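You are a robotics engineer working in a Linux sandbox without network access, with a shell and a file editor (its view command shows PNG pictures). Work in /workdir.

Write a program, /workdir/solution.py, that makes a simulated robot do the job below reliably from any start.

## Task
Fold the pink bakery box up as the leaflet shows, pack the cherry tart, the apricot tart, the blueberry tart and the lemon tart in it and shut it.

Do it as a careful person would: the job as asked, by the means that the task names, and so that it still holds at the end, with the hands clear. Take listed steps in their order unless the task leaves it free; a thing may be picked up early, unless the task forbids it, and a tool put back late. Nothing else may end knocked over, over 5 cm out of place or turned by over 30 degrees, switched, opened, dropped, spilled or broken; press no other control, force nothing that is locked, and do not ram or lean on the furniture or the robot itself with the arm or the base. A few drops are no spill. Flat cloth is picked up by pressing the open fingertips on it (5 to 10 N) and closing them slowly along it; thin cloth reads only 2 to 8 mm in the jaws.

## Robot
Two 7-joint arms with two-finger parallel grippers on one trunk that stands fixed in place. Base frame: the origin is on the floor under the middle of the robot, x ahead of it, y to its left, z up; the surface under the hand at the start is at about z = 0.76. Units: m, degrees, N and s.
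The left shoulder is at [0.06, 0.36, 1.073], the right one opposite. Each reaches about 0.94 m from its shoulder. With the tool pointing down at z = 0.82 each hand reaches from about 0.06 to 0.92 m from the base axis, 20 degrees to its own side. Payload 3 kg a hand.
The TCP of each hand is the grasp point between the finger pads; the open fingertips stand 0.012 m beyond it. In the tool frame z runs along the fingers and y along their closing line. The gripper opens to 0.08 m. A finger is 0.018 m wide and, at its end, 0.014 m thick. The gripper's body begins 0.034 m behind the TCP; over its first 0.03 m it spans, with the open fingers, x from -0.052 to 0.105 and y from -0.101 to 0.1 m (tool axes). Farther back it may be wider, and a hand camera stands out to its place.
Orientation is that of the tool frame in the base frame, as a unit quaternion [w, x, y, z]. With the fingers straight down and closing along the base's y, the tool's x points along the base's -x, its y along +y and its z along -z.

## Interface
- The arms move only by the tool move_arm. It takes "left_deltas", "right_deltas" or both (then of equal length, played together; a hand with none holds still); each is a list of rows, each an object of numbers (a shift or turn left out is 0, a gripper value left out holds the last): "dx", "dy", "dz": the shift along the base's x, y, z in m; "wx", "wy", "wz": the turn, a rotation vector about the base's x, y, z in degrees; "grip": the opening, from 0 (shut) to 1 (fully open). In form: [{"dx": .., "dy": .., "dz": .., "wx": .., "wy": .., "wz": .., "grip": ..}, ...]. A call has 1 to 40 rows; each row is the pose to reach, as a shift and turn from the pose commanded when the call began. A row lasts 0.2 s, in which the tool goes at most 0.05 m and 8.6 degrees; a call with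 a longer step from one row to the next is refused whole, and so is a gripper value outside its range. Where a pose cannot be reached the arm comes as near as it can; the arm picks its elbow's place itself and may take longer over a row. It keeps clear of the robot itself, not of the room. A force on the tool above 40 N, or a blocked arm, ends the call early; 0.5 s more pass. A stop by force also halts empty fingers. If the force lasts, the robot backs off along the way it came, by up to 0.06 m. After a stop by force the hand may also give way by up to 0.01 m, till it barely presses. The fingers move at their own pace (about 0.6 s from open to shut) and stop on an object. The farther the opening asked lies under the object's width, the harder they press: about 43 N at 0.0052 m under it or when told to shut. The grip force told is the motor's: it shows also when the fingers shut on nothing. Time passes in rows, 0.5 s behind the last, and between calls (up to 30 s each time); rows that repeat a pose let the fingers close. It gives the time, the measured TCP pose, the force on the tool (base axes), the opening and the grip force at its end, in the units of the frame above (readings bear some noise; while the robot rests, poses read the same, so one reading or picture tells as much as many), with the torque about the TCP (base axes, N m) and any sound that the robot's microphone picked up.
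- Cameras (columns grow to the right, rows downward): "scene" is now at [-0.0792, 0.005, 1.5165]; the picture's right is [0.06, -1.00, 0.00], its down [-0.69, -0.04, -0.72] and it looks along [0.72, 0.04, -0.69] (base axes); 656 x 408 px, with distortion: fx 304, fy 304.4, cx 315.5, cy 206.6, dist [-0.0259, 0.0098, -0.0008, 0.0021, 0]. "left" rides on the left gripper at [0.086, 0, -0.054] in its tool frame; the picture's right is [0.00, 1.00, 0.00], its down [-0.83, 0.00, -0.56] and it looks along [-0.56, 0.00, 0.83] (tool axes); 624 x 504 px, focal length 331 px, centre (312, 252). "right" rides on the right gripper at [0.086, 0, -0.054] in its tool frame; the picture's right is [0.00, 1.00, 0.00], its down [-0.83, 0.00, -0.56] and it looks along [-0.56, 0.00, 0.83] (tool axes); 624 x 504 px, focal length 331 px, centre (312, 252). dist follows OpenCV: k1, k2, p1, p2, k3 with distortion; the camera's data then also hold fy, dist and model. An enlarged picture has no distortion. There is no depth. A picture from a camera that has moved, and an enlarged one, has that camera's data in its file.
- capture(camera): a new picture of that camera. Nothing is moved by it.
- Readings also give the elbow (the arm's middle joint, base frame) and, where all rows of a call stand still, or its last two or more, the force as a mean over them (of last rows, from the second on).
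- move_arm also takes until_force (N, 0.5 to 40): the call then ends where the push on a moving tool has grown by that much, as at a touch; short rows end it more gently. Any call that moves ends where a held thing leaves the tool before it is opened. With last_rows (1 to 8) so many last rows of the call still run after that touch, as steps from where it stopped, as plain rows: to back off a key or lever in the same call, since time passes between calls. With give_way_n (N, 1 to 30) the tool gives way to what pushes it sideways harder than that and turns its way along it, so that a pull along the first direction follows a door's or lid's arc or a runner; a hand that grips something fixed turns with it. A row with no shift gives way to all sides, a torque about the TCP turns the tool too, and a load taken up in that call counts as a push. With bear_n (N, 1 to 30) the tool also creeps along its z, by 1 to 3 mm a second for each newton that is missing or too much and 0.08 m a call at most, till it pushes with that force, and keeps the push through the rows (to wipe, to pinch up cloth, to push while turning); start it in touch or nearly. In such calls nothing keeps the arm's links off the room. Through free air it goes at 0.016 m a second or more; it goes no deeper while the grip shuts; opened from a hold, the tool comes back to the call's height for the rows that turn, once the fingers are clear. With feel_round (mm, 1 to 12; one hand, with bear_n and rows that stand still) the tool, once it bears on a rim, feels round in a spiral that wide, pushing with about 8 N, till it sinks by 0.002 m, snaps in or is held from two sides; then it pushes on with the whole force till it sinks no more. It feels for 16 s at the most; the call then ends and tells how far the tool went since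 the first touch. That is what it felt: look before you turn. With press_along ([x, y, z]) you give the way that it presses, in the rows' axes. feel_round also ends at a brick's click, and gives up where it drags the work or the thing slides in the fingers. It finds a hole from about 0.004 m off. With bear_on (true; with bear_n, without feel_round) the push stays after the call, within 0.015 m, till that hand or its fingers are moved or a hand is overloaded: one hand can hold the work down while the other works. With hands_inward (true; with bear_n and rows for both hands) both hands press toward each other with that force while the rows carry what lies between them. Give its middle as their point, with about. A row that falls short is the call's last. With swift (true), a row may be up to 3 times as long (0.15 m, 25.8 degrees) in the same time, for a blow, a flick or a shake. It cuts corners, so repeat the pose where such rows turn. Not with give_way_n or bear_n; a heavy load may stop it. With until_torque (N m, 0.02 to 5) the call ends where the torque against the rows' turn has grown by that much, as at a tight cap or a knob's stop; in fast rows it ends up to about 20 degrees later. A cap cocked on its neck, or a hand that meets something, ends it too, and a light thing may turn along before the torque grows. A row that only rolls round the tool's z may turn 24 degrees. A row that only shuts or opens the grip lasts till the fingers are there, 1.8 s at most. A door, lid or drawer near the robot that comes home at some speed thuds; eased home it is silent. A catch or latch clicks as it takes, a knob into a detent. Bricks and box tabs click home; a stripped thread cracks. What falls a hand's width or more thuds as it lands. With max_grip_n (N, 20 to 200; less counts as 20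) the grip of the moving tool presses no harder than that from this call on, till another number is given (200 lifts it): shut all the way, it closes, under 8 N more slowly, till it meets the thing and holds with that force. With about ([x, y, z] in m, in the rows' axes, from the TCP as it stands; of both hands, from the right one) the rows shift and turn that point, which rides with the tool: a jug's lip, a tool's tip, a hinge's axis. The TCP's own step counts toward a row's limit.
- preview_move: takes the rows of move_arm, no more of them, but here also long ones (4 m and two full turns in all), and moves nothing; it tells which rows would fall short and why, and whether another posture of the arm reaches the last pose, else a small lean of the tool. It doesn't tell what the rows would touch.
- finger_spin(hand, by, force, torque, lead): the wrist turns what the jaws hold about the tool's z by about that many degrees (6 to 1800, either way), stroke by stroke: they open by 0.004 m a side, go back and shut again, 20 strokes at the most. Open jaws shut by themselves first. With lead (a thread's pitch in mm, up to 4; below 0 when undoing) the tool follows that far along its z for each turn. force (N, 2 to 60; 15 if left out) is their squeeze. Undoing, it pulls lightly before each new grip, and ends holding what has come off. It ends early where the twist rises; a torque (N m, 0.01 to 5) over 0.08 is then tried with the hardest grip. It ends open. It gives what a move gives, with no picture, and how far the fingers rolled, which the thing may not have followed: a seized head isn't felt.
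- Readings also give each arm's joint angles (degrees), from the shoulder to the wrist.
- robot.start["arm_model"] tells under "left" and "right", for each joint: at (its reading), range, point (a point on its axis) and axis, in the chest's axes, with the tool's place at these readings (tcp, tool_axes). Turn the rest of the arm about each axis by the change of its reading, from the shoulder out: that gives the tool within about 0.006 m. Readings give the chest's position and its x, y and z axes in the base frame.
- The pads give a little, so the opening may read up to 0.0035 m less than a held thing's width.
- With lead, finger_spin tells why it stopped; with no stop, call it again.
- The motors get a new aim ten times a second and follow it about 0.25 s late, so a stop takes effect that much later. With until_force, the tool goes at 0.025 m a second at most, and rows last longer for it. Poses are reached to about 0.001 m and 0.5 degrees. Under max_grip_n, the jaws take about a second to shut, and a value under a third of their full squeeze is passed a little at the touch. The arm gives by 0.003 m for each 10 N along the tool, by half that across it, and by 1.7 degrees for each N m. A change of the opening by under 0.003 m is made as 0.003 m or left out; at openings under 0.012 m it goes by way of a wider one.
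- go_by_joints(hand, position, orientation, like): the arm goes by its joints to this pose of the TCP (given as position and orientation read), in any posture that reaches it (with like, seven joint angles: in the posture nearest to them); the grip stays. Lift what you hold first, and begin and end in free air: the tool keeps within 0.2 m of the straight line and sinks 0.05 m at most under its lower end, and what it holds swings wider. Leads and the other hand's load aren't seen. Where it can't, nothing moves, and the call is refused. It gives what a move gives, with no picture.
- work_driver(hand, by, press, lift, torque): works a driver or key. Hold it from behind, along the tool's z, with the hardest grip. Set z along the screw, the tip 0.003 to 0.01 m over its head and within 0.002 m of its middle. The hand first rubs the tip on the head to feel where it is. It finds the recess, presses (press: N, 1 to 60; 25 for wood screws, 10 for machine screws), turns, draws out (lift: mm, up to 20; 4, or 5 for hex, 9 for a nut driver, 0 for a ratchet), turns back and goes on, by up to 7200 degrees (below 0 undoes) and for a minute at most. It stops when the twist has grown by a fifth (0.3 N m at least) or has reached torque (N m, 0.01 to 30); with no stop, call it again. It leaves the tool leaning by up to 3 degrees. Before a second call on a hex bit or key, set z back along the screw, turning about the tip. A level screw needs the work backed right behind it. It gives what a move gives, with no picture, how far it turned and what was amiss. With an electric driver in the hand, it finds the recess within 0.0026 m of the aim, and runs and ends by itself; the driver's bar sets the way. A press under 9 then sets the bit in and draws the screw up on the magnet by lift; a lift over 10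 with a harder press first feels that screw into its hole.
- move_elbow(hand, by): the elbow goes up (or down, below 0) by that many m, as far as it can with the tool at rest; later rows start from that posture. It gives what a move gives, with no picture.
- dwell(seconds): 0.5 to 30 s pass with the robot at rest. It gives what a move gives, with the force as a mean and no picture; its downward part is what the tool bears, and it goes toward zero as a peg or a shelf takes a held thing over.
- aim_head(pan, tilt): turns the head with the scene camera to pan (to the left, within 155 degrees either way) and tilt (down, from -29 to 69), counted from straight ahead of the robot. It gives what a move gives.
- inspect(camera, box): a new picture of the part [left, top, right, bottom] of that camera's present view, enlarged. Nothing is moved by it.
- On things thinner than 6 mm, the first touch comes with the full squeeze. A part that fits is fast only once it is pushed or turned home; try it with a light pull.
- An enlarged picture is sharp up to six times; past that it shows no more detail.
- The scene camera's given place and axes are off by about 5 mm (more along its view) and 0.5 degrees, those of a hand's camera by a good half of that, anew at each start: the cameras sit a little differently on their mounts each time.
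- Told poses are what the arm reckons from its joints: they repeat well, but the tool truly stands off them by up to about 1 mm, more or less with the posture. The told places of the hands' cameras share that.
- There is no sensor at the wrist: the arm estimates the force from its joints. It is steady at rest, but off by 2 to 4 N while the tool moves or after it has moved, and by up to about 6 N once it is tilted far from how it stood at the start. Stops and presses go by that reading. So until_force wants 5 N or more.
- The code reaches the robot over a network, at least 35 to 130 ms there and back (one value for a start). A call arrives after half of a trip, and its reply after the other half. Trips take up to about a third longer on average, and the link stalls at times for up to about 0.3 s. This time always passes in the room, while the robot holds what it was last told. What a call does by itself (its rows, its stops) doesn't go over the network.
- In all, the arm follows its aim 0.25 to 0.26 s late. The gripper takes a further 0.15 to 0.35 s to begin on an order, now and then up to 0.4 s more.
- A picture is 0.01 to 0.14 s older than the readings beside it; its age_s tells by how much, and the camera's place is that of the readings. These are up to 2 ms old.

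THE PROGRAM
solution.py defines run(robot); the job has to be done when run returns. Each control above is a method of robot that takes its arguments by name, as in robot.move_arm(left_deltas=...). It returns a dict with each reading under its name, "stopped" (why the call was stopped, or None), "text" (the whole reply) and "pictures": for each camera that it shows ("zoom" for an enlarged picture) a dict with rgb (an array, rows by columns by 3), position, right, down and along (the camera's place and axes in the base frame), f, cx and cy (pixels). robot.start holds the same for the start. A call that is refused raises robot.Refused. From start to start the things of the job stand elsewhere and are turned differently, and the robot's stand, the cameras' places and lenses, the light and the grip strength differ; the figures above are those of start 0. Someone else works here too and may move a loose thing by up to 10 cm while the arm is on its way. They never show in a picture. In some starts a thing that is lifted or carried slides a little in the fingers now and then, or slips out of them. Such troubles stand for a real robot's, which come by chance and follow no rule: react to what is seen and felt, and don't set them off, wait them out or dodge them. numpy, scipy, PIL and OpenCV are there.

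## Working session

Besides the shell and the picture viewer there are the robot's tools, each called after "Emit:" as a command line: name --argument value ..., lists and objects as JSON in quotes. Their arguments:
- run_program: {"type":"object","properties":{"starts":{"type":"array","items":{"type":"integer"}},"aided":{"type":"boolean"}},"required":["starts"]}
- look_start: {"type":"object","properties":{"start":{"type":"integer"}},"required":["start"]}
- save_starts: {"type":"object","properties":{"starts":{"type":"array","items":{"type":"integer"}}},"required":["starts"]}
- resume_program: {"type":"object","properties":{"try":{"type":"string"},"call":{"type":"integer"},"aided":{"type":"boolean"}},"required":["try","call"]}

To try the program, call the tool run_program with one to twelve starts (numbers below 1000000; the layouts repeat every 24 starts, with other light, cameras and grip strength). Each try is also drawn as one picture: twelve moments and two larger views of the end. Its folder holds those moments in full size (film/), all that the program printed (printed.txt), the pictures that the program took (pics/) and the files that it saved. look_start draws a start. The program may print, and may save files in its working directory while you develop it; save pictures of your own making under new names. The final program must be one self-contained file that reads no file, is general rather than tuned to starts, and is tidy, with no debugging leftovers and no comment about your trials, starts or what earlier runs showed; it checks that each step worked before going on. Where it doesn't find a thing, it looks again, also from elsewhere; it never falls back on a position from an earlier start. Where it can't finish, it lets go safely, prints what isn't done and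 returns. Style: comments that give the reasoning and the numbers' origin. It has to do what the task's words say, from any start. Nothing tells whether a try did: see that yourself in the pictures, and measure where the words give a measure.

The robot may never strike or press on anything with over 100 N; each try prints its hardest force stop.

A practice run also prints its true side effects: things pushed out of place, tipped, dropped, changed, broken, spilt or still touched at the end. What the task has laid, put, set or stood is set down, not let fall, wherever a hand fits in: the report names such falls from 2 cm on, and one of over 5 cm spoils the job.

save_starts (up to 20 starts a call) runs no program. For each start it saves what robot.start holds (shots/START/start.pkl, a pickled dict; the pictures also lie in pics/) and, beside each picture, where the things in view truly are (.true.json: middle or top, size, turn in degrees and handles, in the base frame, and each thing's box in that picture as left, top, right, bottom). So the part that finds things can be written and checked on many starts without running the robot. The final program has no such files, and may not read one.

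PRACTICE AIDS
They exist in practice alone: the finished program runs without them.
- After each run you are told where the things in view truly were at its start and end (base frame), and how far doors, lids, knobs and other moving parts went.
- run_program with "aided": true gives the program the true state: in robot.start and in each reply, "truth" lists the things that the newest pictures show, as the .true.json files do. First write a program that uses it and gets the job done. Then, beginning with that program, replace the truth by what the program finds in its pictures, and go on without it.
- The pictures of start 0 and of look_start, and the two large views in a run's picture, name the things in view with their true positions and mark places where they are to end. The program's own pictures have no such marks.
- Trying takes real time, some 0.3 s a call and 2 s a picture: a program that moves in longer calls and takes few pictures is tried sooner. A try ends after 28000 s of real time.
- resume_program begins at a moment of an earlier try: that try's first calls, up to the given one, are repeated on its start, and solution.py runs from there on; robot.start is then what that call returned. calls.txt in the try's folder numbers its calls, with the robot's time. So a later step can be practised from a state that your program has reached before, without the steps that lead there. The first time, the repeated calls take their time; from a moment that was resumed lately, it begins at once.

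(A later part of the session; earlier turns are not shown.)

```bash
cd /workdir && cat lib.py && cat prim.py && cat mk.sh pr.sh && cat ex/e36.py
```

```text
import numpy as np, pickle, re
from scipy.spatial.transform import Rotation as Rot
np.set_printoptions(precision=4,suppress=True,linewidth=200)
def q2R(q): return Rot.from_quat([q[1],q[2],q[3],q[0]]).as_matrix()
def R2q(R):
    q=Rot.from_matrix(R).as_quat(); return [float(q[3]),float(q[0]),float(q[1]),float(q[2])]
DOWN=np.diag([-1.,1,-1])
def rv(*v): return Rot.from_rotvec(np.radians(np.array(v,float).ravel())).as_matrix()
def V(*a): return np.array(a,float)
KEYS='dx dy dz wx wy wz'.split()
class B:
    def __init__(s,robot):
        s.r=robot; s.last=robot.start; s.T={}; s.upd(robot.start); s.cmd={}
        if 'left_position' not in s.last: s.last=robot.dwell(seconds=0.5)
        for h in('left','right'): s.cmd[h]=s.pose(h)
    def upd(s,r):
        t=r.get('truth')
        if t:
            for x in (t['things'] if isinstance(t,dict) else t): s.T[x['name'].replace('pink bakery box','').strip() or 'box']=x
    def pose(s,h): return np.array(s.last[h+'_position']), q2R(s.last[h+'_orientation'])
    def rows(s,h,way,step=0.04,turn=8):
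        p0,R0=s.cmd[h]; pp,Rp=p0,R0; rows=[]
        for w in way:
            p,R=np.array(w[0],float),w[1]; g=w[2] if len(w)>2 else None
            d=Rot.from_matrix(R@Rp.T).as_rotvec()
            n=int(max(1,np.ceil(np.linalg.norm(p-pp)/step-1e-6),np.ceil(np.degrees(np.linalg.norm(d))/turn-1e-6)))
            for i in range(1,n+1):
                rows.append((pp+(p-pp)*i/n,Rot.from_rotvec(d*i/n).as_matrix()@Rp,g))
            pp,Rp=p,R
        return rows
    def path(s,h,way,step=0.04,turn=8,**kw):
        rows=s.rows(h,way,step,turn)
        while rows:
            p0,R0=s.cmd[h]; k=0; out=[]
            for p,R,g in rows[:40]:
                w=np.degrees(Rot.from_matrix(R@R0.T).as_rotvec())
                if np.linalg.norm(w)>170: break
                r=dict(zip(KEYS,map(float,np.r_[p-p0,w])))
                if g is not None: r['grip']=float(g)
                out.append(r)
            s.last=s.r.move_arm(**{h+'_deltas':out},**kw); s.upd(s.last)
            if s.last['stopped'] and 'left the tool' in s.last['text']:
                k=int(re.search(r'stopped in row (\d+)',s.last['text']).group(1)); print('   (slip stop row',k,')'); s.cmd[h]=s.pose(h); rows=rows[min(k,len(rows)-1):]; s.last['stopped']=None; continue
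            s.cmd[h]=rows[len(out)-1][:2]; rows=rows[len(out):]
            extra=[l for l in s.last['text'].split('\n') if not l.startswith(('t:','left_','right_','chest','head','left joints','right joints','truth'))]
            extra=[l[:150] for l in extra if 'by as much as was asked' not in l and not l.startswith('stops so far')]
            if extra: print('   >>',[e[:110] for e in extra])
            if s.last['stopped'] or 'out of reach' in s.last['text'] or 'bear_n' in kw or 'give_way_n' in kw:
                s.cmd[h]=s.pose(h)
                if s.last['stopped']: break
        return s.last
    def go(s,h,p,R=None,grip=None,**kw): return s.path(h,[(p,s.cmd[h][1] if R is None else R,grip)],**kw)
    def rel(s,h,d,grip=None,**kw): return s.go(h,s.cmd[h][0]+np.array(d),None,grip,**kw)
    def joints(s,h,p,R,like=None):
        kw={} if like is None else {'like':[float(x) for x in like]}
        s.last=s.r.go_by_joints(hand=h,position=[float(x) for x in p],orientation=R2q(R),**kw); s.cmd[h]=(np.array(p,float),R)
        if s.last['stopped']: print('joints stopped',s.last['stopped']); s.cmd[h]=s.pose(h)
    def show(s,h,tag=''):
        r=s.last; print(tag,h,'t',r['t'],'p',r[h+'_position'],'F',r[h+'_force'],'M',r[h+'_torque'],'op',r[h+'_opening'],r[h+'_grasp_force'],'q',[round(x) for x in r[h+'_joint angles']])
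    def state(s,tag='',size=0.2,ctr=None):
        if ctr is None: ctr=s.T['box']['centre']
        if not hasattr(s,'sc'): s.sc=s.r.capture(camera='scene')['pictures']['scene']
        c=s.sc; d=np.array(ctr)+V(0,0,0.03)-c['position']; z=d@c['along']; x=c['cx']+c['f']*(d@c['right'])/z; y=c['cy']+c['f']*(d@c['down'])/z; w=c['f']*size/z
        r=s.r.inspect(camera='scene',box=[int(x-w),int(y-w*.62),int(x+w),int(y+w*.62)]); old=s.T; s.T={}; s.upd(r); new=s.T; s.T={**old,**new}
        ab=lambda k:''.join(w[0] for w in k.split()) if ' ' in k else k
        print(tag,'|',(new['box']['centre'],new['box']['yaw'],new['box']['tilt']) if 'box' in new else None,' '.join(f"{ab(k)}={v['now']:.0f}" for k,v in sorted(new.items()) if 'now' in v and 'measure' not in k))
def frame(z,y):
    z=np.array(z,float); z/=np.linalg.norm(z); y=np.array(y,float); y-=z*(y@z); y/=np.linalg.norm(y); return np.column_stack([np.cross(y,z),y,z])
def boxframe(b):
    t=b.T['box']; return V(*t['centre'][:2],0.7613),rv(0,0,t['yaw'])
def peek(b,h,tag='',names=None):
    r=b.r.capture(camera=h); old=b.T; b.T={}; b.upd(r); new=b.T; b.T={**old,**new}
    ab=lambda k:''.join(w[0] for w in k.split()) if ' ' in k else k
    print(tag,'|',(new['box']['centre'],new['box']['yaw'],new['box']['tilt']) if 'box' in new else None,' '.join(f"{ab(k)}={v['now']:.0f}" for k,v in sorted(new.items()) if 'now' in v and 'measure' not in k and abs(v['now'])>0.5))
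def prev(b,h,way):
    p0,R0=b.cmd[h]; rows=[dict(zip(KEYS,map(float,np.r_[w[0]-p0,np.degrees(Rot.from_matrix(w[1]@R0.T).as_rotvec())]))) for w in way]
    return b.r.preview_move(**{h+'_deltas':rows})
Z=V(0,0,1)
import builtins
LOG=open('log.txt','w')
def print(*a,**k):
    builtins.print(*a,file=LOG,flush=True)
def rd(x,n=3): return np.round(np.array(x,float),n).tolist()
class Job:
    def __init__(s,robot):
        s.b=B(robot); s.r=robot
    def look(s,tag='',h='right'):
        b=s.b; r=s.r.capture(camera=h); old=b.T; b.T={}; b.upd(r); new=b.T; b.T={**old,**new}
        ab=lambda k:''.join(w[0] for w in k.split()) if ' ' in k else k
        if 'box' in new: s.fix()
        print(tag,'|',(rd(s.C[:2]),round(s.yaw,1),new['box']['tilt']) if 'box' in new else None,' '.join(f"{ab(k)}={v['now']:.0f}" for k,v in sorted(new.items()) if 'now' in v and 'measure' not in k and abs(v['now'])>0.5),'F',b.last['right_force'],b.last['left_force'],'t',b.last['t'])
    def fix(s):
        t=s.b.T['box']; s.C=V(*t['centre'][:2],0.7613); s.yaw=t['yaw']; s.Rb=rv(0,0,s.yaw)
    def W(s,u,v,w=0): return s.C+s.Rb@V(u,v,w)
    def hold(s,u,v,az=0,lean=28,grip=1,N=25,h='left'):
        b=s.b; R=s.Rb@rv(0,0,az)@rv(-lean,0,0)@rv(0,0,-90)@DOWN
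        p=s.W(u,v,0.0015+0.012*np.cos(np.radians(lean))+0.009*np.sin(np.radians(lean)))-V(*(R[:,2]*0.012)[:2],0)
        b.path(h,[(p+V(0,0,0.09)-R[:,2]*0.03,R,grip),(p+V(0,0,0.03),R),(p+V(0,0,0.018),R),(p+V(0,0,0.012),R)])
        b.rel(h,[0,0,-0.025],until_force=6)
        b.rel(h,[0,0,-0.004],bear_n=N,bear_on=True,press_along=[0,0,-1])
    def unhold(s,h='left',back=0.1):
        b=s.b; b.rel(h,[0,0,0.025],step=0.008); b.cmd[h]=b.pose(h); p,R=b.cmd[h]; b.go(h,p+V(0,0,0.05)-R[:,2]*back)
    def park(s,h='left'):
        sg=1 if h=='left' else -1
        s.b.go(h,[0.5,sg*0.3,1.0],rv(0,0,-sg*60)@DOWN); s.b.cmd[h]=s.b.pose(h)
    def lift(s,H,o,L,R,rises=(0.022,0.030),h='right',N=10,g=0):
        b=s.b; H=H+o*g/2; p=H+o*(L+0.0135+0.006)+V(0,0,0.0103)
        b.path(h,[(p+V(0,0,0.07),R,g/0.08),(p+V(0,0,0.03),R)])
        for k,rise in enumerate(rises):
            b.path(h,[(p+V(0,0,0.016),R),(p+V(0,0,0.008),R)]); b.cmd[h]=b.pose(h); b.go(h,p-V(0,0,0.001),R,until_force=5); z0=b.pose(h)[0][2]
            b.rel(h,-o*0.014,until_force=6,step=0.0015); e=(b.pose(h)[0]-H)@o-L-0.0135
            if k==0: H=H+o*e
            b.rel(h,[0,0,0.0002],bear_n=N,press_along=list(-o))
            b.rel(h,[0,0,rise],step=0.001 if rise<0.04 else 0.002,bear_n=N,press_along=list(-o))
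            d=(b.pose(h)[0]-H)@o-0.0135+0.0015; th=np.degrees(np.arccos(np.clip((d-0.001)/L,-1,1)))
            s.look(f'z0 {z0:.4f} edge {e:.4f} th {th:.0f}',h)
            if k<len(rises)-1: b.rel(h,o*0.012,step=0.006); b.cmd[h]=b.pose(h); b.go(h,V(*p[:2],b.cmd[h][0][2]))
        return H,th,L*np.sin(np.radians(th))-0.001-(b.pose(h)[0][2]-0.012-H[2])
    def over(s,H,o,L,R,top,t0=50,d0=0.002,back=70,h='right'):
        b=s.b
        def Q(t):
            a=np.radians(t); d=np.cos(a)*o+np.sin(a)*Z; n=np.sin(a)*o-np.cos(a)*Z
            if t<=90: K=H+L*d+0.0015*n-Z*np.interp(t,[t0,90],[d0,0.009])
            else: K=H+(L-0.009)*d+0.0015*n
            return K+0.0135*o+0.012*Z,R
        b.path(h,[Q(t) for t in np.arange(t0+5,top,5)]+[Q(top)]*2); s.look('top',h)
        b.path(h,[Q(t) for t in np.arange(top,back,-10)]+[Q(back)]); b.rel(h,o*0.015+Z*0.04); b.cmd[h]=b.pose(h); s.look('free',h)
    def turnto(s,h,p,yaw,g=None):
        b=s.b; R=b.cmd[h][1]; y0=np.degrees(np.arctan2(-R[1,0],-R[0,0])); q7=b.last[h+'_joint angles'][6]
        y0+=360*np.round((5-q7-y0)/360); p0=b.cmd[h][0]; n=int(abs(yaw-y0)//90)+1
        b.path(h,[(p0+(p-p0)*k/n,rv(0,0,y0+(yaw-y0)*k/n)@DOWN,g) for k in range(1,n+1)],turn=8 if n<2 else 8.5)
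    def ear2(s,sg,ep,top=156,back=90,wait=30,r=0.047):
        b=s.b; z=0.024+0.012; dr=sg*ep; y0=-90*dr+s.yaw; G=s.W(sg*0.0915,ep*0.0733,z)
        P=lambda t:(G+rv(0,0,dr*t)@s.Rb[:,1]*ep*r,rv(0,0,y0+dr*t)@DOWN)
        p,R=P(0); o=s.Rb[:,0]*sg*0.012
        s.turnto('right',p+o+Z*0.06,y0,0.8); b.go('right',p+o,step=0.02)
        b.path('right',[(p+o*(1-k),R,0.8*(1-k)) for k in (0.25,0.5,0.75,1,1)]); op=b.last['right_opening']
        b.path('right',[P(t) for t in np.linspace(0,top,21)]+[P(top)]*(1+wait)); s.look(f'ear {op}')
        b.path('right',[P(t) for t in np.linspace(top,back,10)]+[(*P(back),0.4)]*2+[(P(back)[0]+Z*0.06,P(back)[1])]); s.look('free')
    def pinchfold(s,H,o,L,top=122,back=62,shift=V(0,0,0)):
        b=s.b; ax=np.cross(o,Z); R0=frame(-o*np.cos(np.radians(30))-ax*np.sin(np.radians(30)),-Z)
        P=lambda t,r=L-0.011:(H+rv(ax*t)@(o*r),rv(ax*t)@R0)
        b.go('right',[0.45,H[1]-0.05,0.95],DOWN,0.3)
        b.joints('right',P(0,0.12)[0],R0,[60,52,-20,135,-105,75,90])
        b.path('right',[P(0,0.08),P(0)],step=0.02)
        b.path('right',[(*P(0),0)]*2); print('grip',b.last['right_opening'])
        b.path('right',[P(t) for t in np.linspace(0,top,26)]+[P(top)]); s.look('top')
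        b.path('right',[P(t) for t in np.linspace(top,back,12)])
        H=H+shift; b.path('right',[P(back)],step=0.01)
        b.path('right',[(*P(back),0.3)]*2)
        b.path('right',[P(back,0.14)],step=0.02); s.look('free')
    def ear(s,sg,ep,th=70):
        b=s.b; R=s.Rb@rv(0,0,90)@DOWN; z=0.028+0.012
        def at(u,v,g): # pusher centre, u measured inward from the side's hinge, v outward from the ear's hinge
            return s.W(sg*(0.0915-u+g/2+0.007),ep*(0.0733+v),z),R,g/0.08
        g=0.07; out=0.05*np.cos(np.radians(th))
        p=at(-out-0.018,0.04,g)
        b.path('right',[(p[0]+Z*0.05,R,p[2]),p])
        way=[at(0.04*np.sin(a)-0.010*np.cos(a),0.04*np.cos(a)+0.010*np.sin(a),g) for a in np.radians(np.arange(0,121,10))]
        b.path('right',way,step=0.01); s.look('ear120')
        q=s.W(sg*0.0905,ep*(0.0733-0.028),z)
        b.path('right',[(way[-1][0]*(1-k)+q*k,R,(1-k)*g/0.08) for k in np.linspace(0,1,8)[1:]]+[(q,R,0)]); print('op',b.last['right_opening']); s.look('shut')
        b.path('right',[(q,R,0.8),(q+Z*0.06,R)]); s.look('ear')
    def holdwall(s,v=0.04,lean=20,N=15,h='left',sg=-1,az=0):
        b=s.b; R=s.Rb@rv(0,0,az)@rv(-lean,0,0)@rv(0,0,-90)@DOWN; p=s.W(sg*0.0915,v,0.036); o=s.Rb[:,0]*sg*0.012
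        b.path(h,[(p+o+Z*0.08,R,0.8)]); b.cmd[h]=b.pose(h); b.go(h,p+o,R,step=0.02)
        b.path(h,[(p+o*(1-k),R,0.8*(1-k)) for k in (0.25,0.5,0.75,1,1)]); print('wall',b.last[h+'_opening'])
        b.rel(h,[0,0,-0.002],bear_n=N,bear_on=True,press_along=[0,0,-1])
    def roll(s,u=0.03,t0=10,dbg=True):
        b=s.b; R=s.Rb@DOWN; g=0.036
        def at(v,z,g): return s.W(u,v-g/2,z+0.012),R,g/0.08   # v: pad of the inner finger, z: tips
        def tip(t):
            a=np.radians(t); return at(-0.0765-0.107*np.cos(a)-0.0015*np.sin(a)-0.0135,0.107*np.sin(a)-0.012,g)
        def top(t):
            a=np.radians(t); return at(-0.0765-0.047*np.cos(a)-0.0015*np.sin(a)-0.0135,0.0512+0.047*np.sin(a)-0.0015*np.cos(a),g)
        def down(t):
            a=np.radians(t); r=np.interp(t,[0,70],[0.027,0.038]); v=-0.0697+r*np.cos(a)+0.0015*np.sin(a)
            return at(v,0.0512-r*np.sin(a)+0.0015*np.cos(a),v+0.0785)
        p=tip(t0)[0]-s.Rb[:,1]*0.015
        b.path('right',[(p+Z*0.06,R,g/0.08),(p,R)],step=0.02)
        for way in([tip(t) for t in range(t0,41,3)],[tip(t) for t in range(45,61,5)],[tip(t) for t in range(65,91,5)],[top(t) for t in range(95,121,5)],[top(t) for t in range(125,151,5)],[top(t) for t in range(155,181,5)],
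            [down(t) for t in range(5,31,5)],[down(t) for t in range(35,61,5)],[down(t) for t in range(65,91,5)],[(*down(90)[:2],0)]*3):
            b.path('right',way); s.look(b.last['right_opening'])
            if b.last['stopped']: break
        b.path('right',[(*b.cmd['right'],0.5)]*2); s.look('open'); b.rel('right',[0,0,0.08]); s.look('up')
    def liftfront(s,u=-0.05,N=7):
        b=s.b; h='right'; R=s.Rb@DOWN; o=-s.Rb[:,1]; H=s.W(u,-0.0765); L=0.113; ax=np.cross(Z,o)
        p=H+o*(L+0.0135+0.006)+V(0,0,0.0103)
        b.path(h,[(p+V(0,0,0.07),R,0),(p+V(0,0,0.03),R),(p+V(0,0,0.016),R),(p+V(0,0,0.008),R)]); b.cmd[h]=b.pose(h); b.go(h,p-V(0,0,0.001),R,until_force=5)
        b.rel(h,-o*0.016,until_force=6); print('edge',(b.pose(h)[0]-H)@o-L-0.0135)
        b.rel(h,[0,0,0.0002],bear_n=N,press_along=list(-o))
        k=o*0.0135+Z*0.012
        def P(z):
            Q=rv(ax*np.interp(z,[0,0.01,0.02,0.04,0.075],[0,12,22,36,50]))
            return z*Z-o*(L-np.sqrt(L*L-z*z))*1.1+Q@k,Q@R
        for z0,z1,dip in((0,0.025,0),(0.025,0.05,15),(0.05,0.075,30)):
            K=b.cmd[h][0]-P(z0)[0]
            b.path(h,[(K+P(z)[0],P(z)[1]) for z in np.linspace(z0,z1,18)[1:]],bear_n=N,press_along=list(-o*np.cos(np.radians(dip))-Z*np.sin(np.radians(dip)))); s.look(z1)
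        b.rel(h,o*0.05,step=0.01); b.cmd[h]=b.pose(h); b.go(h,b.cmd[h][0],R); s.look('free')
    def frontpinch(s,top=70,back=33,shift=V(0,0,0),psi=15):
        b=s.b; U,Vv=s.Rb[:,0],s.Rb[:,1]; H=s.W(0,-0.0765); ax=-U
        zt=U*np.cos(np.radians(psi))+Vv*np.sin(np.radians(psi)); R0=frame(zt,-Z); p0=-U*0.076-Vv*0.052-zt*0.012
        P=lambda t,d=0:(H+rv(ax*t)@(p0-zt*d),rv(ax*t)@R0)
        b.go('right',[0.45,H[1]-0.05,0.95],DOWN,0.3)
        b.joints('right',P(0,0.08)[0],R0,[40,52,-20,135,-105,75,90]); b.show('right')
        b.path('right',[P(0,0.04),P(0)],step=0.02)
        b.path('right',[(*P(0),0)]*2); print('grip',b.last['right_opening'])
        b.path('right',[P(t) for t in np.linspace(0,top,15)]+[P(top)]); s.look('top')
        b.path('right',[P(t) for t in np.linspace(top,back,6)])
        H=H+shift; b.path('right',[P(back)],step=0.01)
        b.path('right',[(*P(back),0.2)]*2)
        b.path('right',[P(back,0.08)],step=0.02); s.look('free')
    def Q(s,H,o,L,t,t0=50,d0=0.002):
        a=np.radians(t); d=np.cos(a)*o+np.sin(a)*Z; n=np.sin(a)*o-np.cos(a)*Z
        if t<=90: K=H+L*d+0.0015*n-Z*np.interp(t,[t0,90],[d0,0.009])
        else: K=H+(L-0.009)*d+0.0015*n
        return K+0.0135*o+0.012*Z
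    def upto(s,H,o,L,R,top,t0,d0,h='right'):
        b=s.b; b.path(h,[(s.Q(H,o,L,t,t0,d0),R) for t in np.linspace(t0+4,top,5)]); s.look('upto',h)
        b.path(h,[(b.cmd[h][0]+o*0.02+Z*0.005,R),(b.cmd[h][0]+o*0.025+Z*0.05,R)]); b.cmd[h]=b.pose(h); s.look('free',h)
    def work(s,H,o,L,R,tops,t0=30,back=85,wait=0,h='right'):
        b=s.b; Q=lambda t:(s.Q(H,o,L,t,t0,0.012),R,0)
        p=Q(t0)[0]+o*0.012; b.path(h,[(p+Z*0.06,R,0),(p,R)],step=0.02); b.cmd[h]=b.pose(h); a=t0
        for top in tops:
            b.path(h,[Q(t) for t in np.arange(a,top,8)]+[Q(top)]*(2+wait)); s.look('top',h); a=back
            b.path(h,[Q(t) for t in np.arange(top,back,-12)]+[Q(back)]); s.look('back',h)
        b.path(h,[Q(65),(Q(65)[0]+o*0.01+Z*0.05,R)]); b.cmd[h]=b.pose(h); s.look('free',h)
    def roll2(s,u=0.0,t0=12,R0=0.102):
        b=s.b; R=s.Rb@DOWN; g=0.036
        def at(v,z,g): return s.W(u,v-g/2,z+0.012),R,g/0.08   # v: pad of the inner finger, z: tips
        def tip(t):
            a=np.radians(t); return at(-0.0765-R0*np.cos(a)-0.0015*np.sin(a)-0.0135,R0*np.sin(a)-0.014,g)
        def top(t):
            a=np.radians(t); r=np.interp(t,[90,130],[0.037,0.043]); return at(-0.0765-r*np.cos(a)-0.0015*np.sin(a)-0.0135,0.0512+r*np.sin(a)-0.0015*np.cos(a),g)
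        def down(t):
            a=np.radians(t); r=np.interp(t,[0,70],[0.027,0.038]); v=-0.0697+r*np.cos(a)+0.0015*np.sin(a)
            return at(v,0.0512-r*np.sin(a)+0.0015*np.cos(a),v+0.0785)
        p=tip(t0)[0]-s.Rb[:,1]*0.015
        b.path('right',[(p+Z*0.06,R,g/0.08),(p,R)],step=0.02); b.cmd['right']=b.pose('right')
        for way in([tip(t) for t in np.arange(t0,25,1.5)],[tip(t) for t in range(27,41,3)],[tip(t) for t in range(45,61,5)],[tip(t) for t in range(65,91,5)],[top(t) for t in range(95,121,5)],[top(t) for t in range(125,151,5)],[top(t) for t in range(155,181,5)],
            [down(t) for t in range(5,31,5)],[down(t) for t in range(35,61,5)],[(down(t)[0]*[1,1,0]+down(62)[0]*Z,R,down(t)[2]) for t in range(65,91,5)],[(down(90)[0]*[1,1,0]+down(62)[0]*Z,R,0)]*3):
            b.path('right',way); s.look(b.last['right_opening'])
            if b.last['stopped']: break
        for k in range(3):
            b.rel('right',[0,0,0.0015],0); s.look((b.last['right_opening'],b.last['right_grasp_force']))
        b.path('right',[(*b.cmd['right'],0.5)]*2); print(b.last['text']); s.look('open'); b.rel('right',[0,0,0.08]); s.look('up')
    def lift2(s,H,o,L,R,rise,tilt=0,N=11,La=None,h='right',parts=3):
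        b=s.b; La=La or L; ax=np.cross(o,Z); p=H+o*(L+0.0135+0.008)+V(0,0,0.0103)
        b.path(h,[(p+V(0,0,0.05),R,0),(p+V(0,0,0.016),R),(p+V(0,0,0.008),R)]); b.cmd[h]=b.pose(h); b.go(h,p-V(0,0,0.001),R,until_force=5)
        b.rel(h,-o*0.016,until_force=6,step=0.0015); print('edge',round((b.pose(h)[0]-H)@o-L-0.0135,4))
        b.rel(h,[0,0,0.0002],bear_n=N,press_along=list(-o))
        k=o*0.0135+Z*0.012
        def P(z):
            Q=rv(ax*tilt*z/rise); return z*Z-o*(La-np.sqrt(La*La-z*z))+Q@k,Q@R
        zs=np.linspace(0,rise,parts+1)
        for z0,z1 in zip(zs,zs[1:]):
            K=b.cmd[h][0]-P(z0)[0]
            b.path(h,[(K+P(z)[0],P(z)[1]) for z in np.linspace(z0,z1,36//parts+1)[1:]],bear_n=N,press_along=list(-o)); s.look(f'{z1:.3f} x {(b.pose(h)[0]-P(z1)[1]@R.T@k-H)@o:.4f}',h)
        b.rel(h,o*0.03,step=0.008); b.cmd[h]=b.pose(h); b.go(h,b.cmd[h][0]+Z*0.01,R); s.look('free',h)
    def unwall(s,h):
        b=s.b; b.rel(h,[0,0,0.004],0.5); b.cmd[h]=b.pose(h); b.rel(h,[0,0,0.08])
    def chain(s,tb,tl,r):
        a=np.radians(tb); c=np.radians(tb+tl)
        return V(0.0765+0.0512*np.cos(a)+r*np.cos(c),0.0512*np.sin(a)+r*np.sin(c)),V(np.cos(c),np.sin(c)),V(np.sin(c),-np.cos(c))
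    def liftlid(s,tb=30,tl=8,lean=25):
        b=s.b; h='left'
        def P(k):
            C,d,n=s.chain(tb*k,tl*k,0.1431); R=s.Rb@rv(5+(lean-5)*k,0,0)@DOWN
            return s.W(0,*C)-R[:,2]*0.028,R
        p,R=P(0); b.path(h,[(p+Z*0.06,R,0.5),(p,R)],step=0.02); b.path(h,[(p,R,0)]*2); print('flap',b.last['left_opening'])
        b.path(h,[P(k) for k in np.linspace(0,1,12)]+[P(1)]*12); s.look('lifted',h)
        b.path(h,[P(k) for k in np.linspace(1,0.5,6)]+[(*P(0.5),0.5)]*2+[(P(0.5)[0]+Z*0.07,P(0.5)[1])]); s.look('free',h)
    def behind(s,tb,tl,r,lean=45):
        R=s.Rb@rv(-lean,0,0)@rv(0,0,90)@DOWN; m=np.radians(lean); zt=V(-np.sin(m),-np.cos(m)); up=V(-np.cos(m),np.sin(m))
        if tb+tl<90-lean:
            C,d,n=s.chain(tb,tl,0.1446); F=C+0.0015*n+zt*(0.1446-r)
        else:
            C,d,n=s.chain(tb,tl,r); F=C+0.0015*n
        T=F-up*0.009*np.clip((-up@n)*4,-1,1)-zt*0.012
        return s.W(0,*T),R
    def backup(s):
        b=s.b; h='left'; p,R=s.behind(9,0,0.126); o=s.Rb[:,1]*0.035
        b.path(h,[(p+o+Z*0.06,R,0.7),(p+o,R),(p,R)],step=0.02); s.look('under',h)
        for ts in(range(12,45,4),range(48,91,4)):
            b.path(h,[s.behind(t,t/7,0.126) for t in ts]); s.look('up',h)
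        b.path(h,[s.behind(90,15,0.126)]*15); s.look('top',h)
        b.path(h,[s.behind(t,t/7-6,0.126) for t in range(85,40,-5)]); s.look('free',h)
    def liftlid(s,tb=42,tl=5):
        b=s.b; h='left'
        def P(k):
            C,d,n=s.chain(tb*k,tl*k,0.102+0.001*k); R=s.Rb@rv(-15+23*k,0,0)@rv(0,5,0)@rv(0,0,-90)@DOWN
            return s.W(-0.083,*(C-n*0.035)),R
        p,R=P(0); b.path(h,[(p+Z*0.07,R,0.5),(p,R)],step=0.02); b.path(h,[(p,R,0)]*2,max_grip_n=20); b.show('left')
        b.path(h,[P(k) for k in np.linspace(0,1,14)]+[P(1)]*20); s.look('lifted',h); b.show('left')
        b.path(h,[P(k) for k in np.linspace(1,0.4,6)]+[(*P(0.4),0.4)]*2+[(P(0.4)[0]+Z*0.07,P(0.4)[1])],max_grip_n=200); s.look('free',h)
    def backup(s,t0=11):
        b=s.b; h='left'; r=lambda t:np.interp(t,[t0,90],[0.120,0.130]); p,R=s.behind(t0,0,r(t0),50); o=s.Rb[:,1]*0.045
        b.path(h,[(p+o+Z*0.10,R,0.7),(p+o,R),(p,R)],step=0.02); s.look('under',h)
        for ts in(range(t0,35,3),range(36,51,3),range(54,71,4),range(74,91,4)):
            b.path(h,[s.behind(t,t/8,r(t),50) for t in ts]); s.look('up',h)
        b.path(h,[s.behind(90,18,r(90),50)]*15); s.look('top',h); b.show('left')
        b.path(h,[s.behind(t,t/7-6,r(90),50) for t in range(85,45,-5)]); s.look('free',h)
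    def gripside(s,v,lean,N,h='right',sg=-1,az=180):
        b=s.b; R=s.Rb@rv(0,0,az)@rv(-lean,0,0)@rv(0,0,-90)@DOWN; p=s.W(sg*0.0915,v,0.042)
        b.path(h,[(p+Z*0.06,R,0.4)]); b.cmd[h]=b.pose(h); b.go(h,p,R,step=0.02); b.path(h,[(p,R,0)]*2); print('wall',b.last[h+'_opening'])
        b.rel(h,[0,0,-0.001],bear_n=N,bear_on=True,press_along=[0,0,-1])
    def roll2(s,u=0.0,t0=10,R0=0.102):
        b=s.b; R=s.Rb@DOWN; g=0.036
        def at(v,z,g): return s.W(u,v-g/2,z+0.012),R,g/0.08   # v: pad of the inner finger, z: tips
        def tip(t):
            a=np.radians(t); return at(-0.0765-R0*np.cos(a)-0.0015*np.sin(a)-0.0135,R0*np.sin(a)-0.014,g)
        def top(t):
            a=np.radians(t); r=np.interp(t,[90,130],[0.037,0.043]); return at(-0.0765-r*np.cos(a)-0.0015*np.sin(a)-0.0135,0.0512+r*np.sin(a)-0.0015*np.cos(a),np.interp(t,[150,180],[g,0.05]))
        def down(t):
            a=np.radians(t); r=np.interp(t,[0,60],[0.030,0.038]); v=-0.0697+r*np.cos(a)+0.0015*np.sin(a)
            return at(v,0.0512-r*np.sin(a)+0.0015*np.cos(a),v+np.interp(t,[20,40],[0.092,0.0785]))
        p=tip(t0)[0]-s.Rb[:,1]*0.015
        b.path('right',[(p+Z*0.06,R,g/0.08),(p,R)],step=0.02); b.cmd['right']=b.pose('right')
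        sq=lambda v,z:at(v,z,v+0.0785)
        for way in([tip(t) for t in np.arange(t0,25,1.5)]+[tip(t) for t in range(27,41,3)]+[tip(t) for t in range(45,91,5)],[top(t) for t in range(95,181,5)],
            [down(t) for t in range(0,21,4)],[down(t) for t in range(24,41,4)],[down(t) for t in range(44,61,4)],[sq(-0.055,0.019),sq(-0.060,0.019),sq(-0.065,0.020)],[sq(-0.0735,0.022)]*2):
            b.path('right',way); s.look(b.last['right_opening'])
            if b.last['stopped']: break
        for k in range(4):
            b.rel('right',[0,0,0.0015],0); s.look((b.last['right_opening'],b.last['right_grasp_force']))
        b.path('right',[(*b.cmd['right'],0.5)]*2); print(b.last['text']); s.look('open'); b.rel('right',[0,0,0.08]); s.look('up')
    def push(s,tb,tl,r,lean,u=-0.045):
        R=s.Rb@rv(-lean,0,0)@rv(0,0,-90)@DOWN; m=np.radians(lean); zt=V(-np.sin(m),-np.cos(m)); up=V(-np.cos(m),np.sin(m))
        if tb+tl<90-lean:
            C,d,n=s.chain(tb,tl,0.1446); F=C+0.0015*n+zt*(0.1446-r)
        else:
            C,d,n=s.chain(tb,tl,r); F=C+0.0015*n
        T=F-up*0.009*np.clip((-up@n)*4,-1,1)-zt*0.012
        return s.W(u,*T),R
    def presswall(s,lean=40,N=18):
        b=s.b; h='right'; R=s.Rb@rv(0,0,180)@rv(-lean,0,0)@rv(0,0,-90)@DOWN; m=np.radians(lean); zt=V(np.sin(m),-np.cos(m)); up=V(np.cos(m),np.sin(m))
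        p=s.W(0.0,*(V(-0.073,0.0527)+up*0.008-zt*0.012))
        b.path(h,[(p+Z*0.04,R,0.6),(p+Z*0.012,R),(p+Z*0.008,R)]); b.cmd[h]=b.pose(h)
        b.go(h,p-Z*0.008,R,until_force=6,step=0.002); print('touch',b.pose(h)[0]-p); b.rel(h,[0,0,-0.002],bear_n=N,bear_on=True,press_along=[0,0,-1])
    def backstop(s,lean=35):
        b=s.b; h='right'; R=s.Rb@rv(0,0,180)@rv(-lean,0,0)@rv(0,0,-90)@DOWN; m=np.radians(lean); zt=V(np.sin(m),-np.cos(m)); up=V(np.cos(m),np.sin(m))
        p=s.W(0.0,*(V(-0.079,0.040)-up*0.008-zt*0.012)); o=-s.Rb[:,1]
        b.rel(h,Z*0.012,step=0.004); b.cmd[h]=b.pose(h); b.rel(h,o*0.025); b.path(h,[(p+o*0.01,R),(p,R)],step=0.01)
    def lidparts(s,wing,flap):
        j=s; b=s.b; W=s.W
        RR=j.Rb@rv(0,0,90)@DOWN
        j.hold(0.0,0.258,0,lean=30,grip=0.6)
        j.turnto('right',W(0.14,0.1,0.12),j.yaw+90,0)
        for sg in(1,-1):
            H=W(sg*0.087,0.192); o=sg*j.Rb[:,0]
            H,th,d0=j.lift(H,o,0.043,RR,rises=(0.019,0.026)); j.upto(H,o,0.043,RR,70,th,d0)
            j.work(H,o,0.043,RR,[wing[sg<0]],back=75,wait=25)
            if sg==1: b.path('right',[(W(0.13,0.13,0.12),RR),(W(-0.14,0.13,0.12),RR)])
        b.go('right',W(-0.1,0.0,0.14)); j.unhold(back=0.02); j.look()
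        RL=j.Rb@DOWN
        b.go('left',W(0.04,0.36,0.12),RL,0.5)
        j.hold(-0.02,0.16,180,lean=6,h='right',N=28,grip=0.4)
        H=W(0.04,0.2708); o=j.Rb[:,1]
        H,th,d0=j.lift(H,o,0.042,RL,rises=(0.019,0.026),h='left',g=0.04); j.upto(H,o,0.042,RL,70,th,d0,h='left')
        j.unhold('right',back=0.02); j.look()
        j.gripside(-0.038,30,24); j.look()
        j.work(W(0,0.2708),o,0.042,RL,[flap],back=75,wait=25,h='left')
        j.liftlid(); j.backup()
    def ready(s):
        j=s; b=s.b; h='left'
        b.rel(h,[0,0.05,0.0]); b.rel(h,[0,0.03,0.0])
        p,R=j.push(47,5,0.125,50); o=j.Rb[:,1]
        R0=b.cmd[h][1]; b.path(h,[(p+o*0.10+Z*0.06,R0@rv(0,0,k),0.6) for k in(60,120,180)])
        j.unwall('right'); j.look(); j.presswall(); j.look()
        b.path(h,[(p+o*0.10,R),(p,R)],step=0.02); j.look('under',h)
        b.path(h,[j.push(t,5+(t-47)/8,0.125,50) for t in range(50,91,4)]); j.look('up',h)
        b.path(h,[j.push(90,t,np.interp(t,[10,25],[0.125,0.102]),50) for t in range(12,26,3)]); j.look('25',h)
    def shut(s):
        j=s; b=s.b; h='left'
        P=lambda t:j.push(90,t,np.interp(t,[25,90],[0.102,0.106]),np.interp(t,[25,80],[50,31]))
        for a,c in((28,37),(38,45),(46,53),(54,61)):
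            b.path(h,[P(t) for t in range(a,c,2)]); j.look(c,h)
        j.backstop(); j.look('backstop')
        for a,c in((62,75),(76,87),(88,95)):
            b.path(h,[P(t) for t in range(a,c,2)]); j.look(c,h)
        b.path(h,[b.cmd[h]]*35); j.look('held',h)
        b.path(h,[P(t) for t in range(92,80,-2)]); j.look('off',h); b.rel(h,[0,0.03,0.12]); j.look('away',h)
        b.rel('right',[0,-0.05,0.02]); s.r.dwell(seconds=20); j.look('away')
#!/bin/sh
cat /workdir/lib.py /workdir/prim.py "$@" > /workdir/solution.py
#!/bin/sh
d=$(ls -d /workdir/runs/* | tail -1); echo $d; cat $d/log.txt | cut -c1-${2:-190} | head -${1:-200}
def run(robot):
    j=Job(robot); b=j.b; j.look(); W=j.W
    b.rel('right',[0,-0.06,0.02]); b.rel('left',[0,0.06,0.04])
    j.lidparts((143,147),176); j.ready(); j.shut()
```

```bash
cd /workdir && cat runs/050_start0/log.txt | cut -c1-200 | head -60; ls runs/050_start0 runs/050_start0/pics | head -30
```

```text
 | ([0.651, -0.25], 0.0, 0) fw=89 iw=90 lbe=88 lfe=90 ls=89 rbe=88 rs=90 wt=89 F [1.0, 0.4, 3.4] [0.0, -1.3, 1.5] t 303.7
z0 0.7716 edge -0.0015 th 25 | ([0.649, -0.251], 0.0, 0) iw=90 lbe=88 ls=89 rlw=25 rs=90 wt=89 F [7.3, 0.3, 1.3] [-8.7, 1.8, 25.3] t 326.0
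z0 0.7716 edge -0.0014 th 43 | ([0.648, -0.252], 0.0, 0) iw=90 lbe=88 ls=89 rlw=44 rs=90 wt=89 F [6.8, 0.2, 0.6] [-7.2, -0.3, 24.2] t 340.2
upto | ([0.648, -0.252], 0.0, 0) iw=90 lbe=88 ls=89 rlw=69 rs=90 wt=89 F [3.8, -1.9, 2.8] [-7.2, 0.1, 24.3] t 342.0
free | ([0.648, -0.252], 0.0, 0) lbe=88 ls=89 rlw=32 rs=90 wt=89 F [0.2, 1.7, 1.9] [-6.3, -0.2, 23.3] t 343.4
top | ([0.648, -0.252], 0.0, 0) fw=89 iw=90 lbe=88 ls=89 rlw=140 rs=90 wt=89 F [5.5, 2.0, 3.3] [-7.0, -0.1, 24.3] t 354.8
back | ([0.648, -0.252], 0.0, 0) iw=90 lbe=88 ls=89 rlw=82 rs=90 wt=89 F [-0.6, 0.7, 4.4] [-7.1, -0.2, 24.4] t 357.0
free | ([0.648, -0.252], 0.0, 0) iw=90 lbe=88 ls=89 rlw=82 rs=90 wt=89 F [-0.5, 1.7, 2.0] [-6.9, 0.3, 24.3] t 358.4
z0 0.7703 edge -0.0023 th 36 | ([0.655, -0.251], 0.0, 0) iw=90 lbe=88 lfe=90 llw=23 ls=89 lid=-1 rlw=82 rs=90 wt=89 F [-8.1, -2.7, -0.2] [0.3, -0.7, 23.5] t 373.5
z0 0.7703 edge -0.0041 th 50 | ([0.655, -0.251], 0.0, 0) iw=90 lbe=88 lfe=90 llw=43 ls=89 lf=1 rlw=82 rs=90 wt=89 F [-5.9, 1.0, 1.2] [-2.0, 0.9, 26.5] t 387.3
upto | ([0.655, -0.251], 0.0, 0) iw=90 lbe=88 lfe=90 llw=63 ls=89 lf=1 rlw=82 rs=90 wt=89 F [-3.8, 1.5, 1.5] [-1.8, 0.9, 26.2] t 389.1
free | ([0.655, -0.251], 0.0, 0) lbe=88 lfe=90 llw=29 ls=89 lf=1 rlw=82 rs=90 wt=89 F [0.7, 0.8, 1.3] [0.8, 0.0, 23.6] t 391.3
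top | ([0.655, -0.251], 0.0, 0) iw=90 lbe=88 lfe=90 llw=139 ls=89 lf=1 rlw=82 rs=90 wt=89 F [0.7, 0.9, 7.8] [0.4, 0.0, 25.5] t 402.6
back | ([0.655, -0.251], 0.0, 0) iw=90 lbe=88 lfe=90 llw=81 ls=89 lf=1 rlw=82 rs=90 wt=89 F [2.5, 1.3, 2.7] [0.0, 0.3, 25.6] t 404.8
free | ([0.655, -0.251], 0.0, 0) iw=90 lbe=88 lfe=90 llw=81 ls=89 lf=1 rlw=82 rs=90 wt=89 F [0.6, 2.7, 1.9] [0.6, 0.3, 24.9] t 406.1
 | ([0.653, -0.251], 0.0, 0) fw=89 iw=90 lbe=88 lfe=90 llw=81 ls=89 lf=1 rlw=82 wt=89 F [0.3, 2.8, 1.1] [-0.6, -0.5, -0.1] t 410.4
   >> ['stopped in row 1 (left hand): the force on the tool passed its limit at 40 N (the readings are from after the ']
z0 0.7723 edge 0.0047 th 70 | ([0.641, -0.272], -2.0, 0) iw=90 lbe=88 llw=81 ls=89 lid=3 lf=10 rbe=88 rlw=82 rs=90 F [0.1, -4.2, 9.2] [3.0, 8.0, -0.4] t 430.1
z0 0.7723 edge -0.0122 th 143 | ([0.639, -0.277], -3.0, 0) iw=90 lbe=88 llw=81 ls=89 lf=1 rbe=88 rlw=82 rs=90 wt=89 F [-1.3, -8.1, 9.4] [1.6, 9.5, -5.5] t 444.8
upto | ([0.64, -0.277], -3.0, 0) iw=90 lbe=88 llw=81 ls=89 lf=1 rbe=88 rlw=82 rs=90 F [-2.5, -0.1, 3.4] [-0.4, 0.1, 0.9] t 446.6
free | ([0.64, -0.277], -3.0, 0) iw=90 lbe=88 llw=81 ls=89 lf=1 rbe=88 rlw=82 rs=90 F [-2.2, 0.5, 3.3] [-1.4, -0.1, 0.7] t 448.0
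 | ([0.64, -0.277], -3.0, 0) iw=90 lbe=88 llw=81 ls=89 lf=1 rlw=82 wt=89 F [2.2, 2.0, 3.5] [-1.7, 0.9, 1.3] t 450.8
wall 0.0029
 | ([0.641, -0.278], -3.0, 0) fw=89 iw=90 lbe=88 llw=81 ls=90 lf=1 rlw=82 wt=89 F [-2.3, 3.2, 19.6] [-1.0, -0.3, 1.4] t 456.9
top | ([0.641, -0.278], -3.0, 0) fw=89 iw=90 lbe=88 llw=81 ls=90 lf=1 rlw=82 wt=89 F [-0.8, 3.6, 24.8] [-0.4, -0.1, 1.6] t 469.4
back | ([0.641, -0.278], -3.0, 0) fw=89 iw=90 lbe=88 llw=81 ls=90 lf=1 rlw=82 wt=89 F [-1.1, 3.5, 25.4] [-0.9, 1.1, 2.2] t 472.2
free | ([0.641, -0.278], -3.0, 0) fw=89 iw=90 lbe=88 llw=81 ls=90 lf=1 rlw=82 wt=89 F [-1.2, 1.5, 24.5] [0.0, 0.4, 0.9] t 473.7
 left t 481.3 p [0.5703, -0.0447, 0.7966] F [0.1, -1.1, 0.5] M [-0.14, -0.25, -0.16] op 0.0029 22.3 q [4, 46, 33, 106, -15, 32, -53]
lifted | ([0.642, -0.279], -3.0, 0) bw=46 fw=89 iw=90 lbe=88 lfe=90 llw=93 ls=90 lid=-1 lf=1 rfe=90 wt=89 F [0.0, 3.8, 23.9] [1.4, 2.8, -1.9] t 488.8
 left t 488.8 p [0.5664, -0.114, 0.8944] F [1.4, 2.8, -1.9] M [0.26, -0.37, 0.09] op 0.0031 22.5 q [25, 45, 26, 81, -23, 68, -37]
free | ([0.642, -0.279], -3.0, 0) bw=15 fw=89 iw=90 lbe=88 lfe=90 llw=81 ls=90 lid=-1 lf=1 rfe=90 wt=89 F [-1.1, 4.6, 24.6] [0.6, -0.1, 1.4] t 492.7
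under | ([0.641, -0.278], -3.0, 0) bw=5 fw=89 iw=90 lbe=88 llw=81 ls=90 lid=-4 rlw=82 wt=89 F [0.2, 4.4, 24.2] [0.4, -0.6, 0.1] t 500.3
up | ([0.641, -0.278], -3.0, 0) bw=9 fw=89 iw=90 lbe=88 llw=81 ls=90 lid=-3 rlw=82 rs=90 wt=89 F [-0.3, 4.1, 22.4] [0.3, -0.3, 0.8] t 502.7
up | ([0.641, -0.278], -3.0, 0) bw=9 fw=89 iw=90 lbe=88 llw=81 ls=90 lid=-3 rfe=90 rlw=82 wt=89 F [0.7, 4.0, 23.7] [-1.0, -1.0, -0.3] t 504.6
up | ([0.641, -0.278], -3.0, 0) bw=9 fw=89 iw=90 lbe=88 llw=81 ls=90 lid=-3 rbe=88 rfe=90 rlw=82 wt=89 F [0.9, 4.4, 23.4] [-0.3, -0.2, 1.0] t 506.6
up | ([0.641, -0.278], -3.0, 0) bw=9 fw=89 iw=90 lbe=88 llw=81 ls=90 lid=-3 rbe=88 rlw=82 rs=90 wt=89 F [0.2, 4.6, 23.2] [-0.5, -0.5, 1.1] t 508.4
top | ([0.641, -0.278], -3.0, 0) bw=9 fw=89 iw=90 lbe=88 llw=81 ls=90 lid=-3 rbe=88 rlw=82 rs=90 wt=89 F [0.0, 3.2, 23.2] [-0.2, -1.6, -0.4] t 512.2
 left t 512.2 p [0.6439, -0.2254, 0.9368] F [-0.2, -1.6, -0.4] M [0.02, -0.12, -0.29] op 0.056 0.1 q [26, 52, 21, 74, 46, 35, 89]
free | ([0.641, -0.278], -3.0, 0) bw=9 fw=89 iw=90 lbe=88 llw=81 ls=90 lid=-3 rfe=90 rlw=82 wt=89 F [1.8, 5.0, 23.5] [-0.6, -0.3, 0.4] t 514.9
 | ([0.641, -0.278], -3.0, 0) bw=9 fw=89 iw=90 lbe=88 llw=81 ls=90 rfe=90 rs=90 wt=89 F [0.4, 1.3, 3.1] [0.7, -1.9, -0.1] t 526.2
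touch [0.0002 0.0003 0.0005]
 | ([0.642, -0.278], -3.0, 0) bw=9 fw=89 iw=90 lbe=88 llw=81 ls=90 rbe=88 rfe=90 rs=90 wt=89 F [-3.5, 3.2, 19.4] [0.0, -1.1, 0.1] t 531.0
under | ([0.642, -0.278], -3.0, 0) fw=89 iw=90 lbe=88 lfe=90 llw=81 ls=90 lid=-3 rfe=90 rs=90 wt=89 F [-3.3, 3.2, 19.5] [-1.6, -1.2, 0.9] t 534.2
up | ([0.642, -0.278], -3.0, 0) bw=9 fw=89 iw=90 lbe=88 lfe=90 llw=81 ls=90 lid=-3 rfe=90 rs=90 wt=89 F [-2.6, 2.9, 16.8] [0.0, -1.2, 0.4] t 537.3
25 | ([0.642, -0.278], -3.0, 0) bw=9 fw=89 iw=90 lbe=88 lfe=90 llw=81 ls=90 lid=-3 rfe=90 rs=90 wt=89 F [-2.6, 3.4, 18.8] [-0.4, -1.2, 0.5] t 539.2
37 | ([0.642, -0.278], -3.0, 0) bw=9 fw=89 iw=90 lbe=88 lfe=90 llw=81 ls=90 lid=-3 rfe=90 rs=90 wt=89 F [-2.6, 3.0, 16.3] [-0.3, -0.8, 0.1] t 541.0
45 | ([0.642, -0.278], -3.0, 0) bw=9 fw=89 iw=90 lbe=88 lfe=90 llw=81 ls=90 lid=-3 rfe=90 rs=90 wt=89 F [-2.1, 3.0, 16.9] [-0.4, -0.5, -0.2] t 542.6
53 | ([0.642, -0.278], -3.0, 0) bw=9 fw=89 iw=90 lbe=88 lfe=90 llw=81 ls=90 lid=-3 rfe=90 rs=90 wt=89 F [-2.2, 3.2, 16.5] [-0.3, -1.0, 0.5] t 544.2
61 | ([0.642, -0.278], -3.0, 0) bw=9 fw=89 iw=90 lbe=88 lfe=90 llw=81 ls=90 lid=-3 rlw=82 rs=90 wt=89 F [-2.3, 3.2, 16.7] [-0.5, -1.0, 1.1] t 545.7
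backstop | ([0.642, -0.278], -3.0, 0) bw=9 fw=89 iw=90 lbe=88 lfe=90 llw=81 ls=90 lid=-3 rlw=82 rs=90 wt=89 F [-0.1, 1.6, 2.3] [0.5, -0.6, 0.7] t 549.4
75 | ([0.642, -0.278], -3.0, 0) bw=9 fw=89 iw=90 lbe=88 lfe=90 llw=81 ls=90 lid=-3 rlw=82 rs=90 wt=89 F [-0.7, 1.6, 2.4] [-1.0, -1.0, 0.3] t 551.7
87 | ([0.642, -0.278], -3.0, 0) bw=9 fw=89 iw=90 lbe=88 lfe=90 llw=81 ls=90 lid=-3 rlw=82 rs=90 wt=89 F [-0.6, 2.3, 2.6] [0.8, -0.1, 0.9] t 553.7
95 | ([0.642, -0.278], -3.0, 0) bw=9 fw=89 iw=90 lbe=88 lfe=90 llw=81 ls=90 lid=-3 rlw=82 rs=90 wt=89 F [-0.6, 2.3, 2.4] [0.5, -1.1, 1.9] t 555.3
held | ([0.642, -0.278], -3.0, 0) bw=9 fw=89 iw=90 lbe=88 lfe=90 llw=81 ls=90 lid=-3 rlw=82 rs=90 wt=89 F [-0.4, 2.1, 2.5] [0.3, -1.0, 1.8] t 563.1
off | ([0.642, -0.278], -3.0, 0) bw=9 fw=89 iw=90 lbe=88 lfe=90 llw=81 ls=90 lid=-3 rlw=82 rs=90 wt=89 F [-0.6, 2.2, 2.6] [-1.8, -0.5, -0.8] t 565.2
away | ([0.642, -0.278], -3.0, 0) bw=9 fw=89 iw=90 lbe=88 lfe=90 llw=81 ls=90 lid=-3 rlw=82 rs=90 wt=89 F [-0.1, 2.0, 2.7] [0.0, -1.7, 0.2] t 567.6
away | ([0.642, -0.278], -3.0, 0) bw=9 fw=89 iw=90 lbe=88 lfe=90 llw=81 ls=90 lid=-3 rbe=88 rs=90 wt=89 F [0.7, 1.7, -0.1] [-0.5, -1.1, -0.6] t 568.8
runs/050_start0:
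calls.txt
film
film.png
log.txt
pics
printed.txt
solution.py

runs/050_start0/pics:
214_right.json
214_right.png
215_right.json
215_right.png
229_right.json
229_right.png
238_right.json
238_right.png
240_right.json
240_right.png
242_right.json
242_right.png
246_right.json
246_right.png
248_right.json
248_right.png
251_right.json
251_right.png
259_right.json
259_right.png
```

View /workdir/start0/pics/000_scene.png

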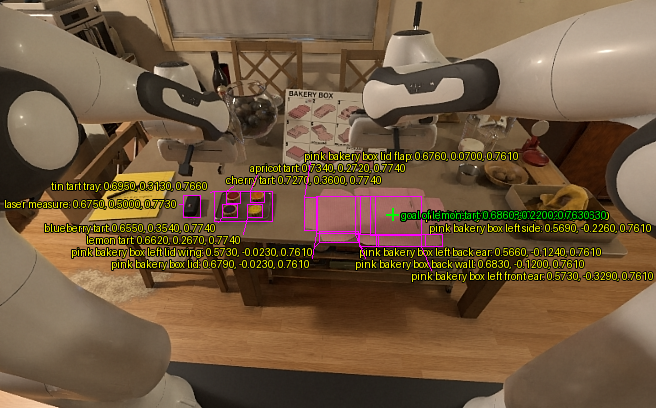

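```bash
cd /workdir && sed -n 255,300p runs/050_start0/calls.txt | cut -c1-220; cat runs/050_start0/printed.txt | cut -c1-300 | head; ls runs/050_start0/film
```

```text
255 435.5 s move_arm
256 438.1 s move_arm
257 439.0 s move_arm
258 444.8 s move_arm
259 444.9 s capture
260 446.6 s move_arm
261 446.7 s capture
262 448.0 s move_arm
263 448.1 s capture
264 449.6 s move_arm
265 450.8 s move_arm
266 450.9 s capture
267 453.0 s move_arm
268 454.4 s move_arm
269 456.1 s move_arm
270 456.9 s move_arm
271 457.1 s capture
272 458.9 s move_arm
273 467.6 s move_arm
274 469.4 s move_arm
275 469.5 s capture
276 472.2 s move_arm
277 472.3 s capture
278 473.7 s move_arm
279 473.9 s capture
280 477.7 s move_arm
281 481.3 s move_arm
282 488.8 s move_arm
283 488.9 s capture
284 492.7 s move_arm
285 492.8 s capture
286 497.7 s move_arm
287 500.3 s move_arm
288 500.4 s capture
289 502.7 s move_arm
290 502.8 s capture
291 504.6 s move_arm
292 504.8 s capture
293 506.6 s move_arm
294 506.7 s capture
295 508.4 s move_arm
296 508.5 s capture
297 512.2 s move_arm
298 512.3 s capture
299 514.9 s move_arm
300 515.0 s capture
00_304s.png
01_321s.png
02_340s.png
03_378s.png
04_402s.png
05_424s.png
06_447s.png
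07_472s.png
08_498s.png
09_554s.png
10_589s.png
11_590s.png
```

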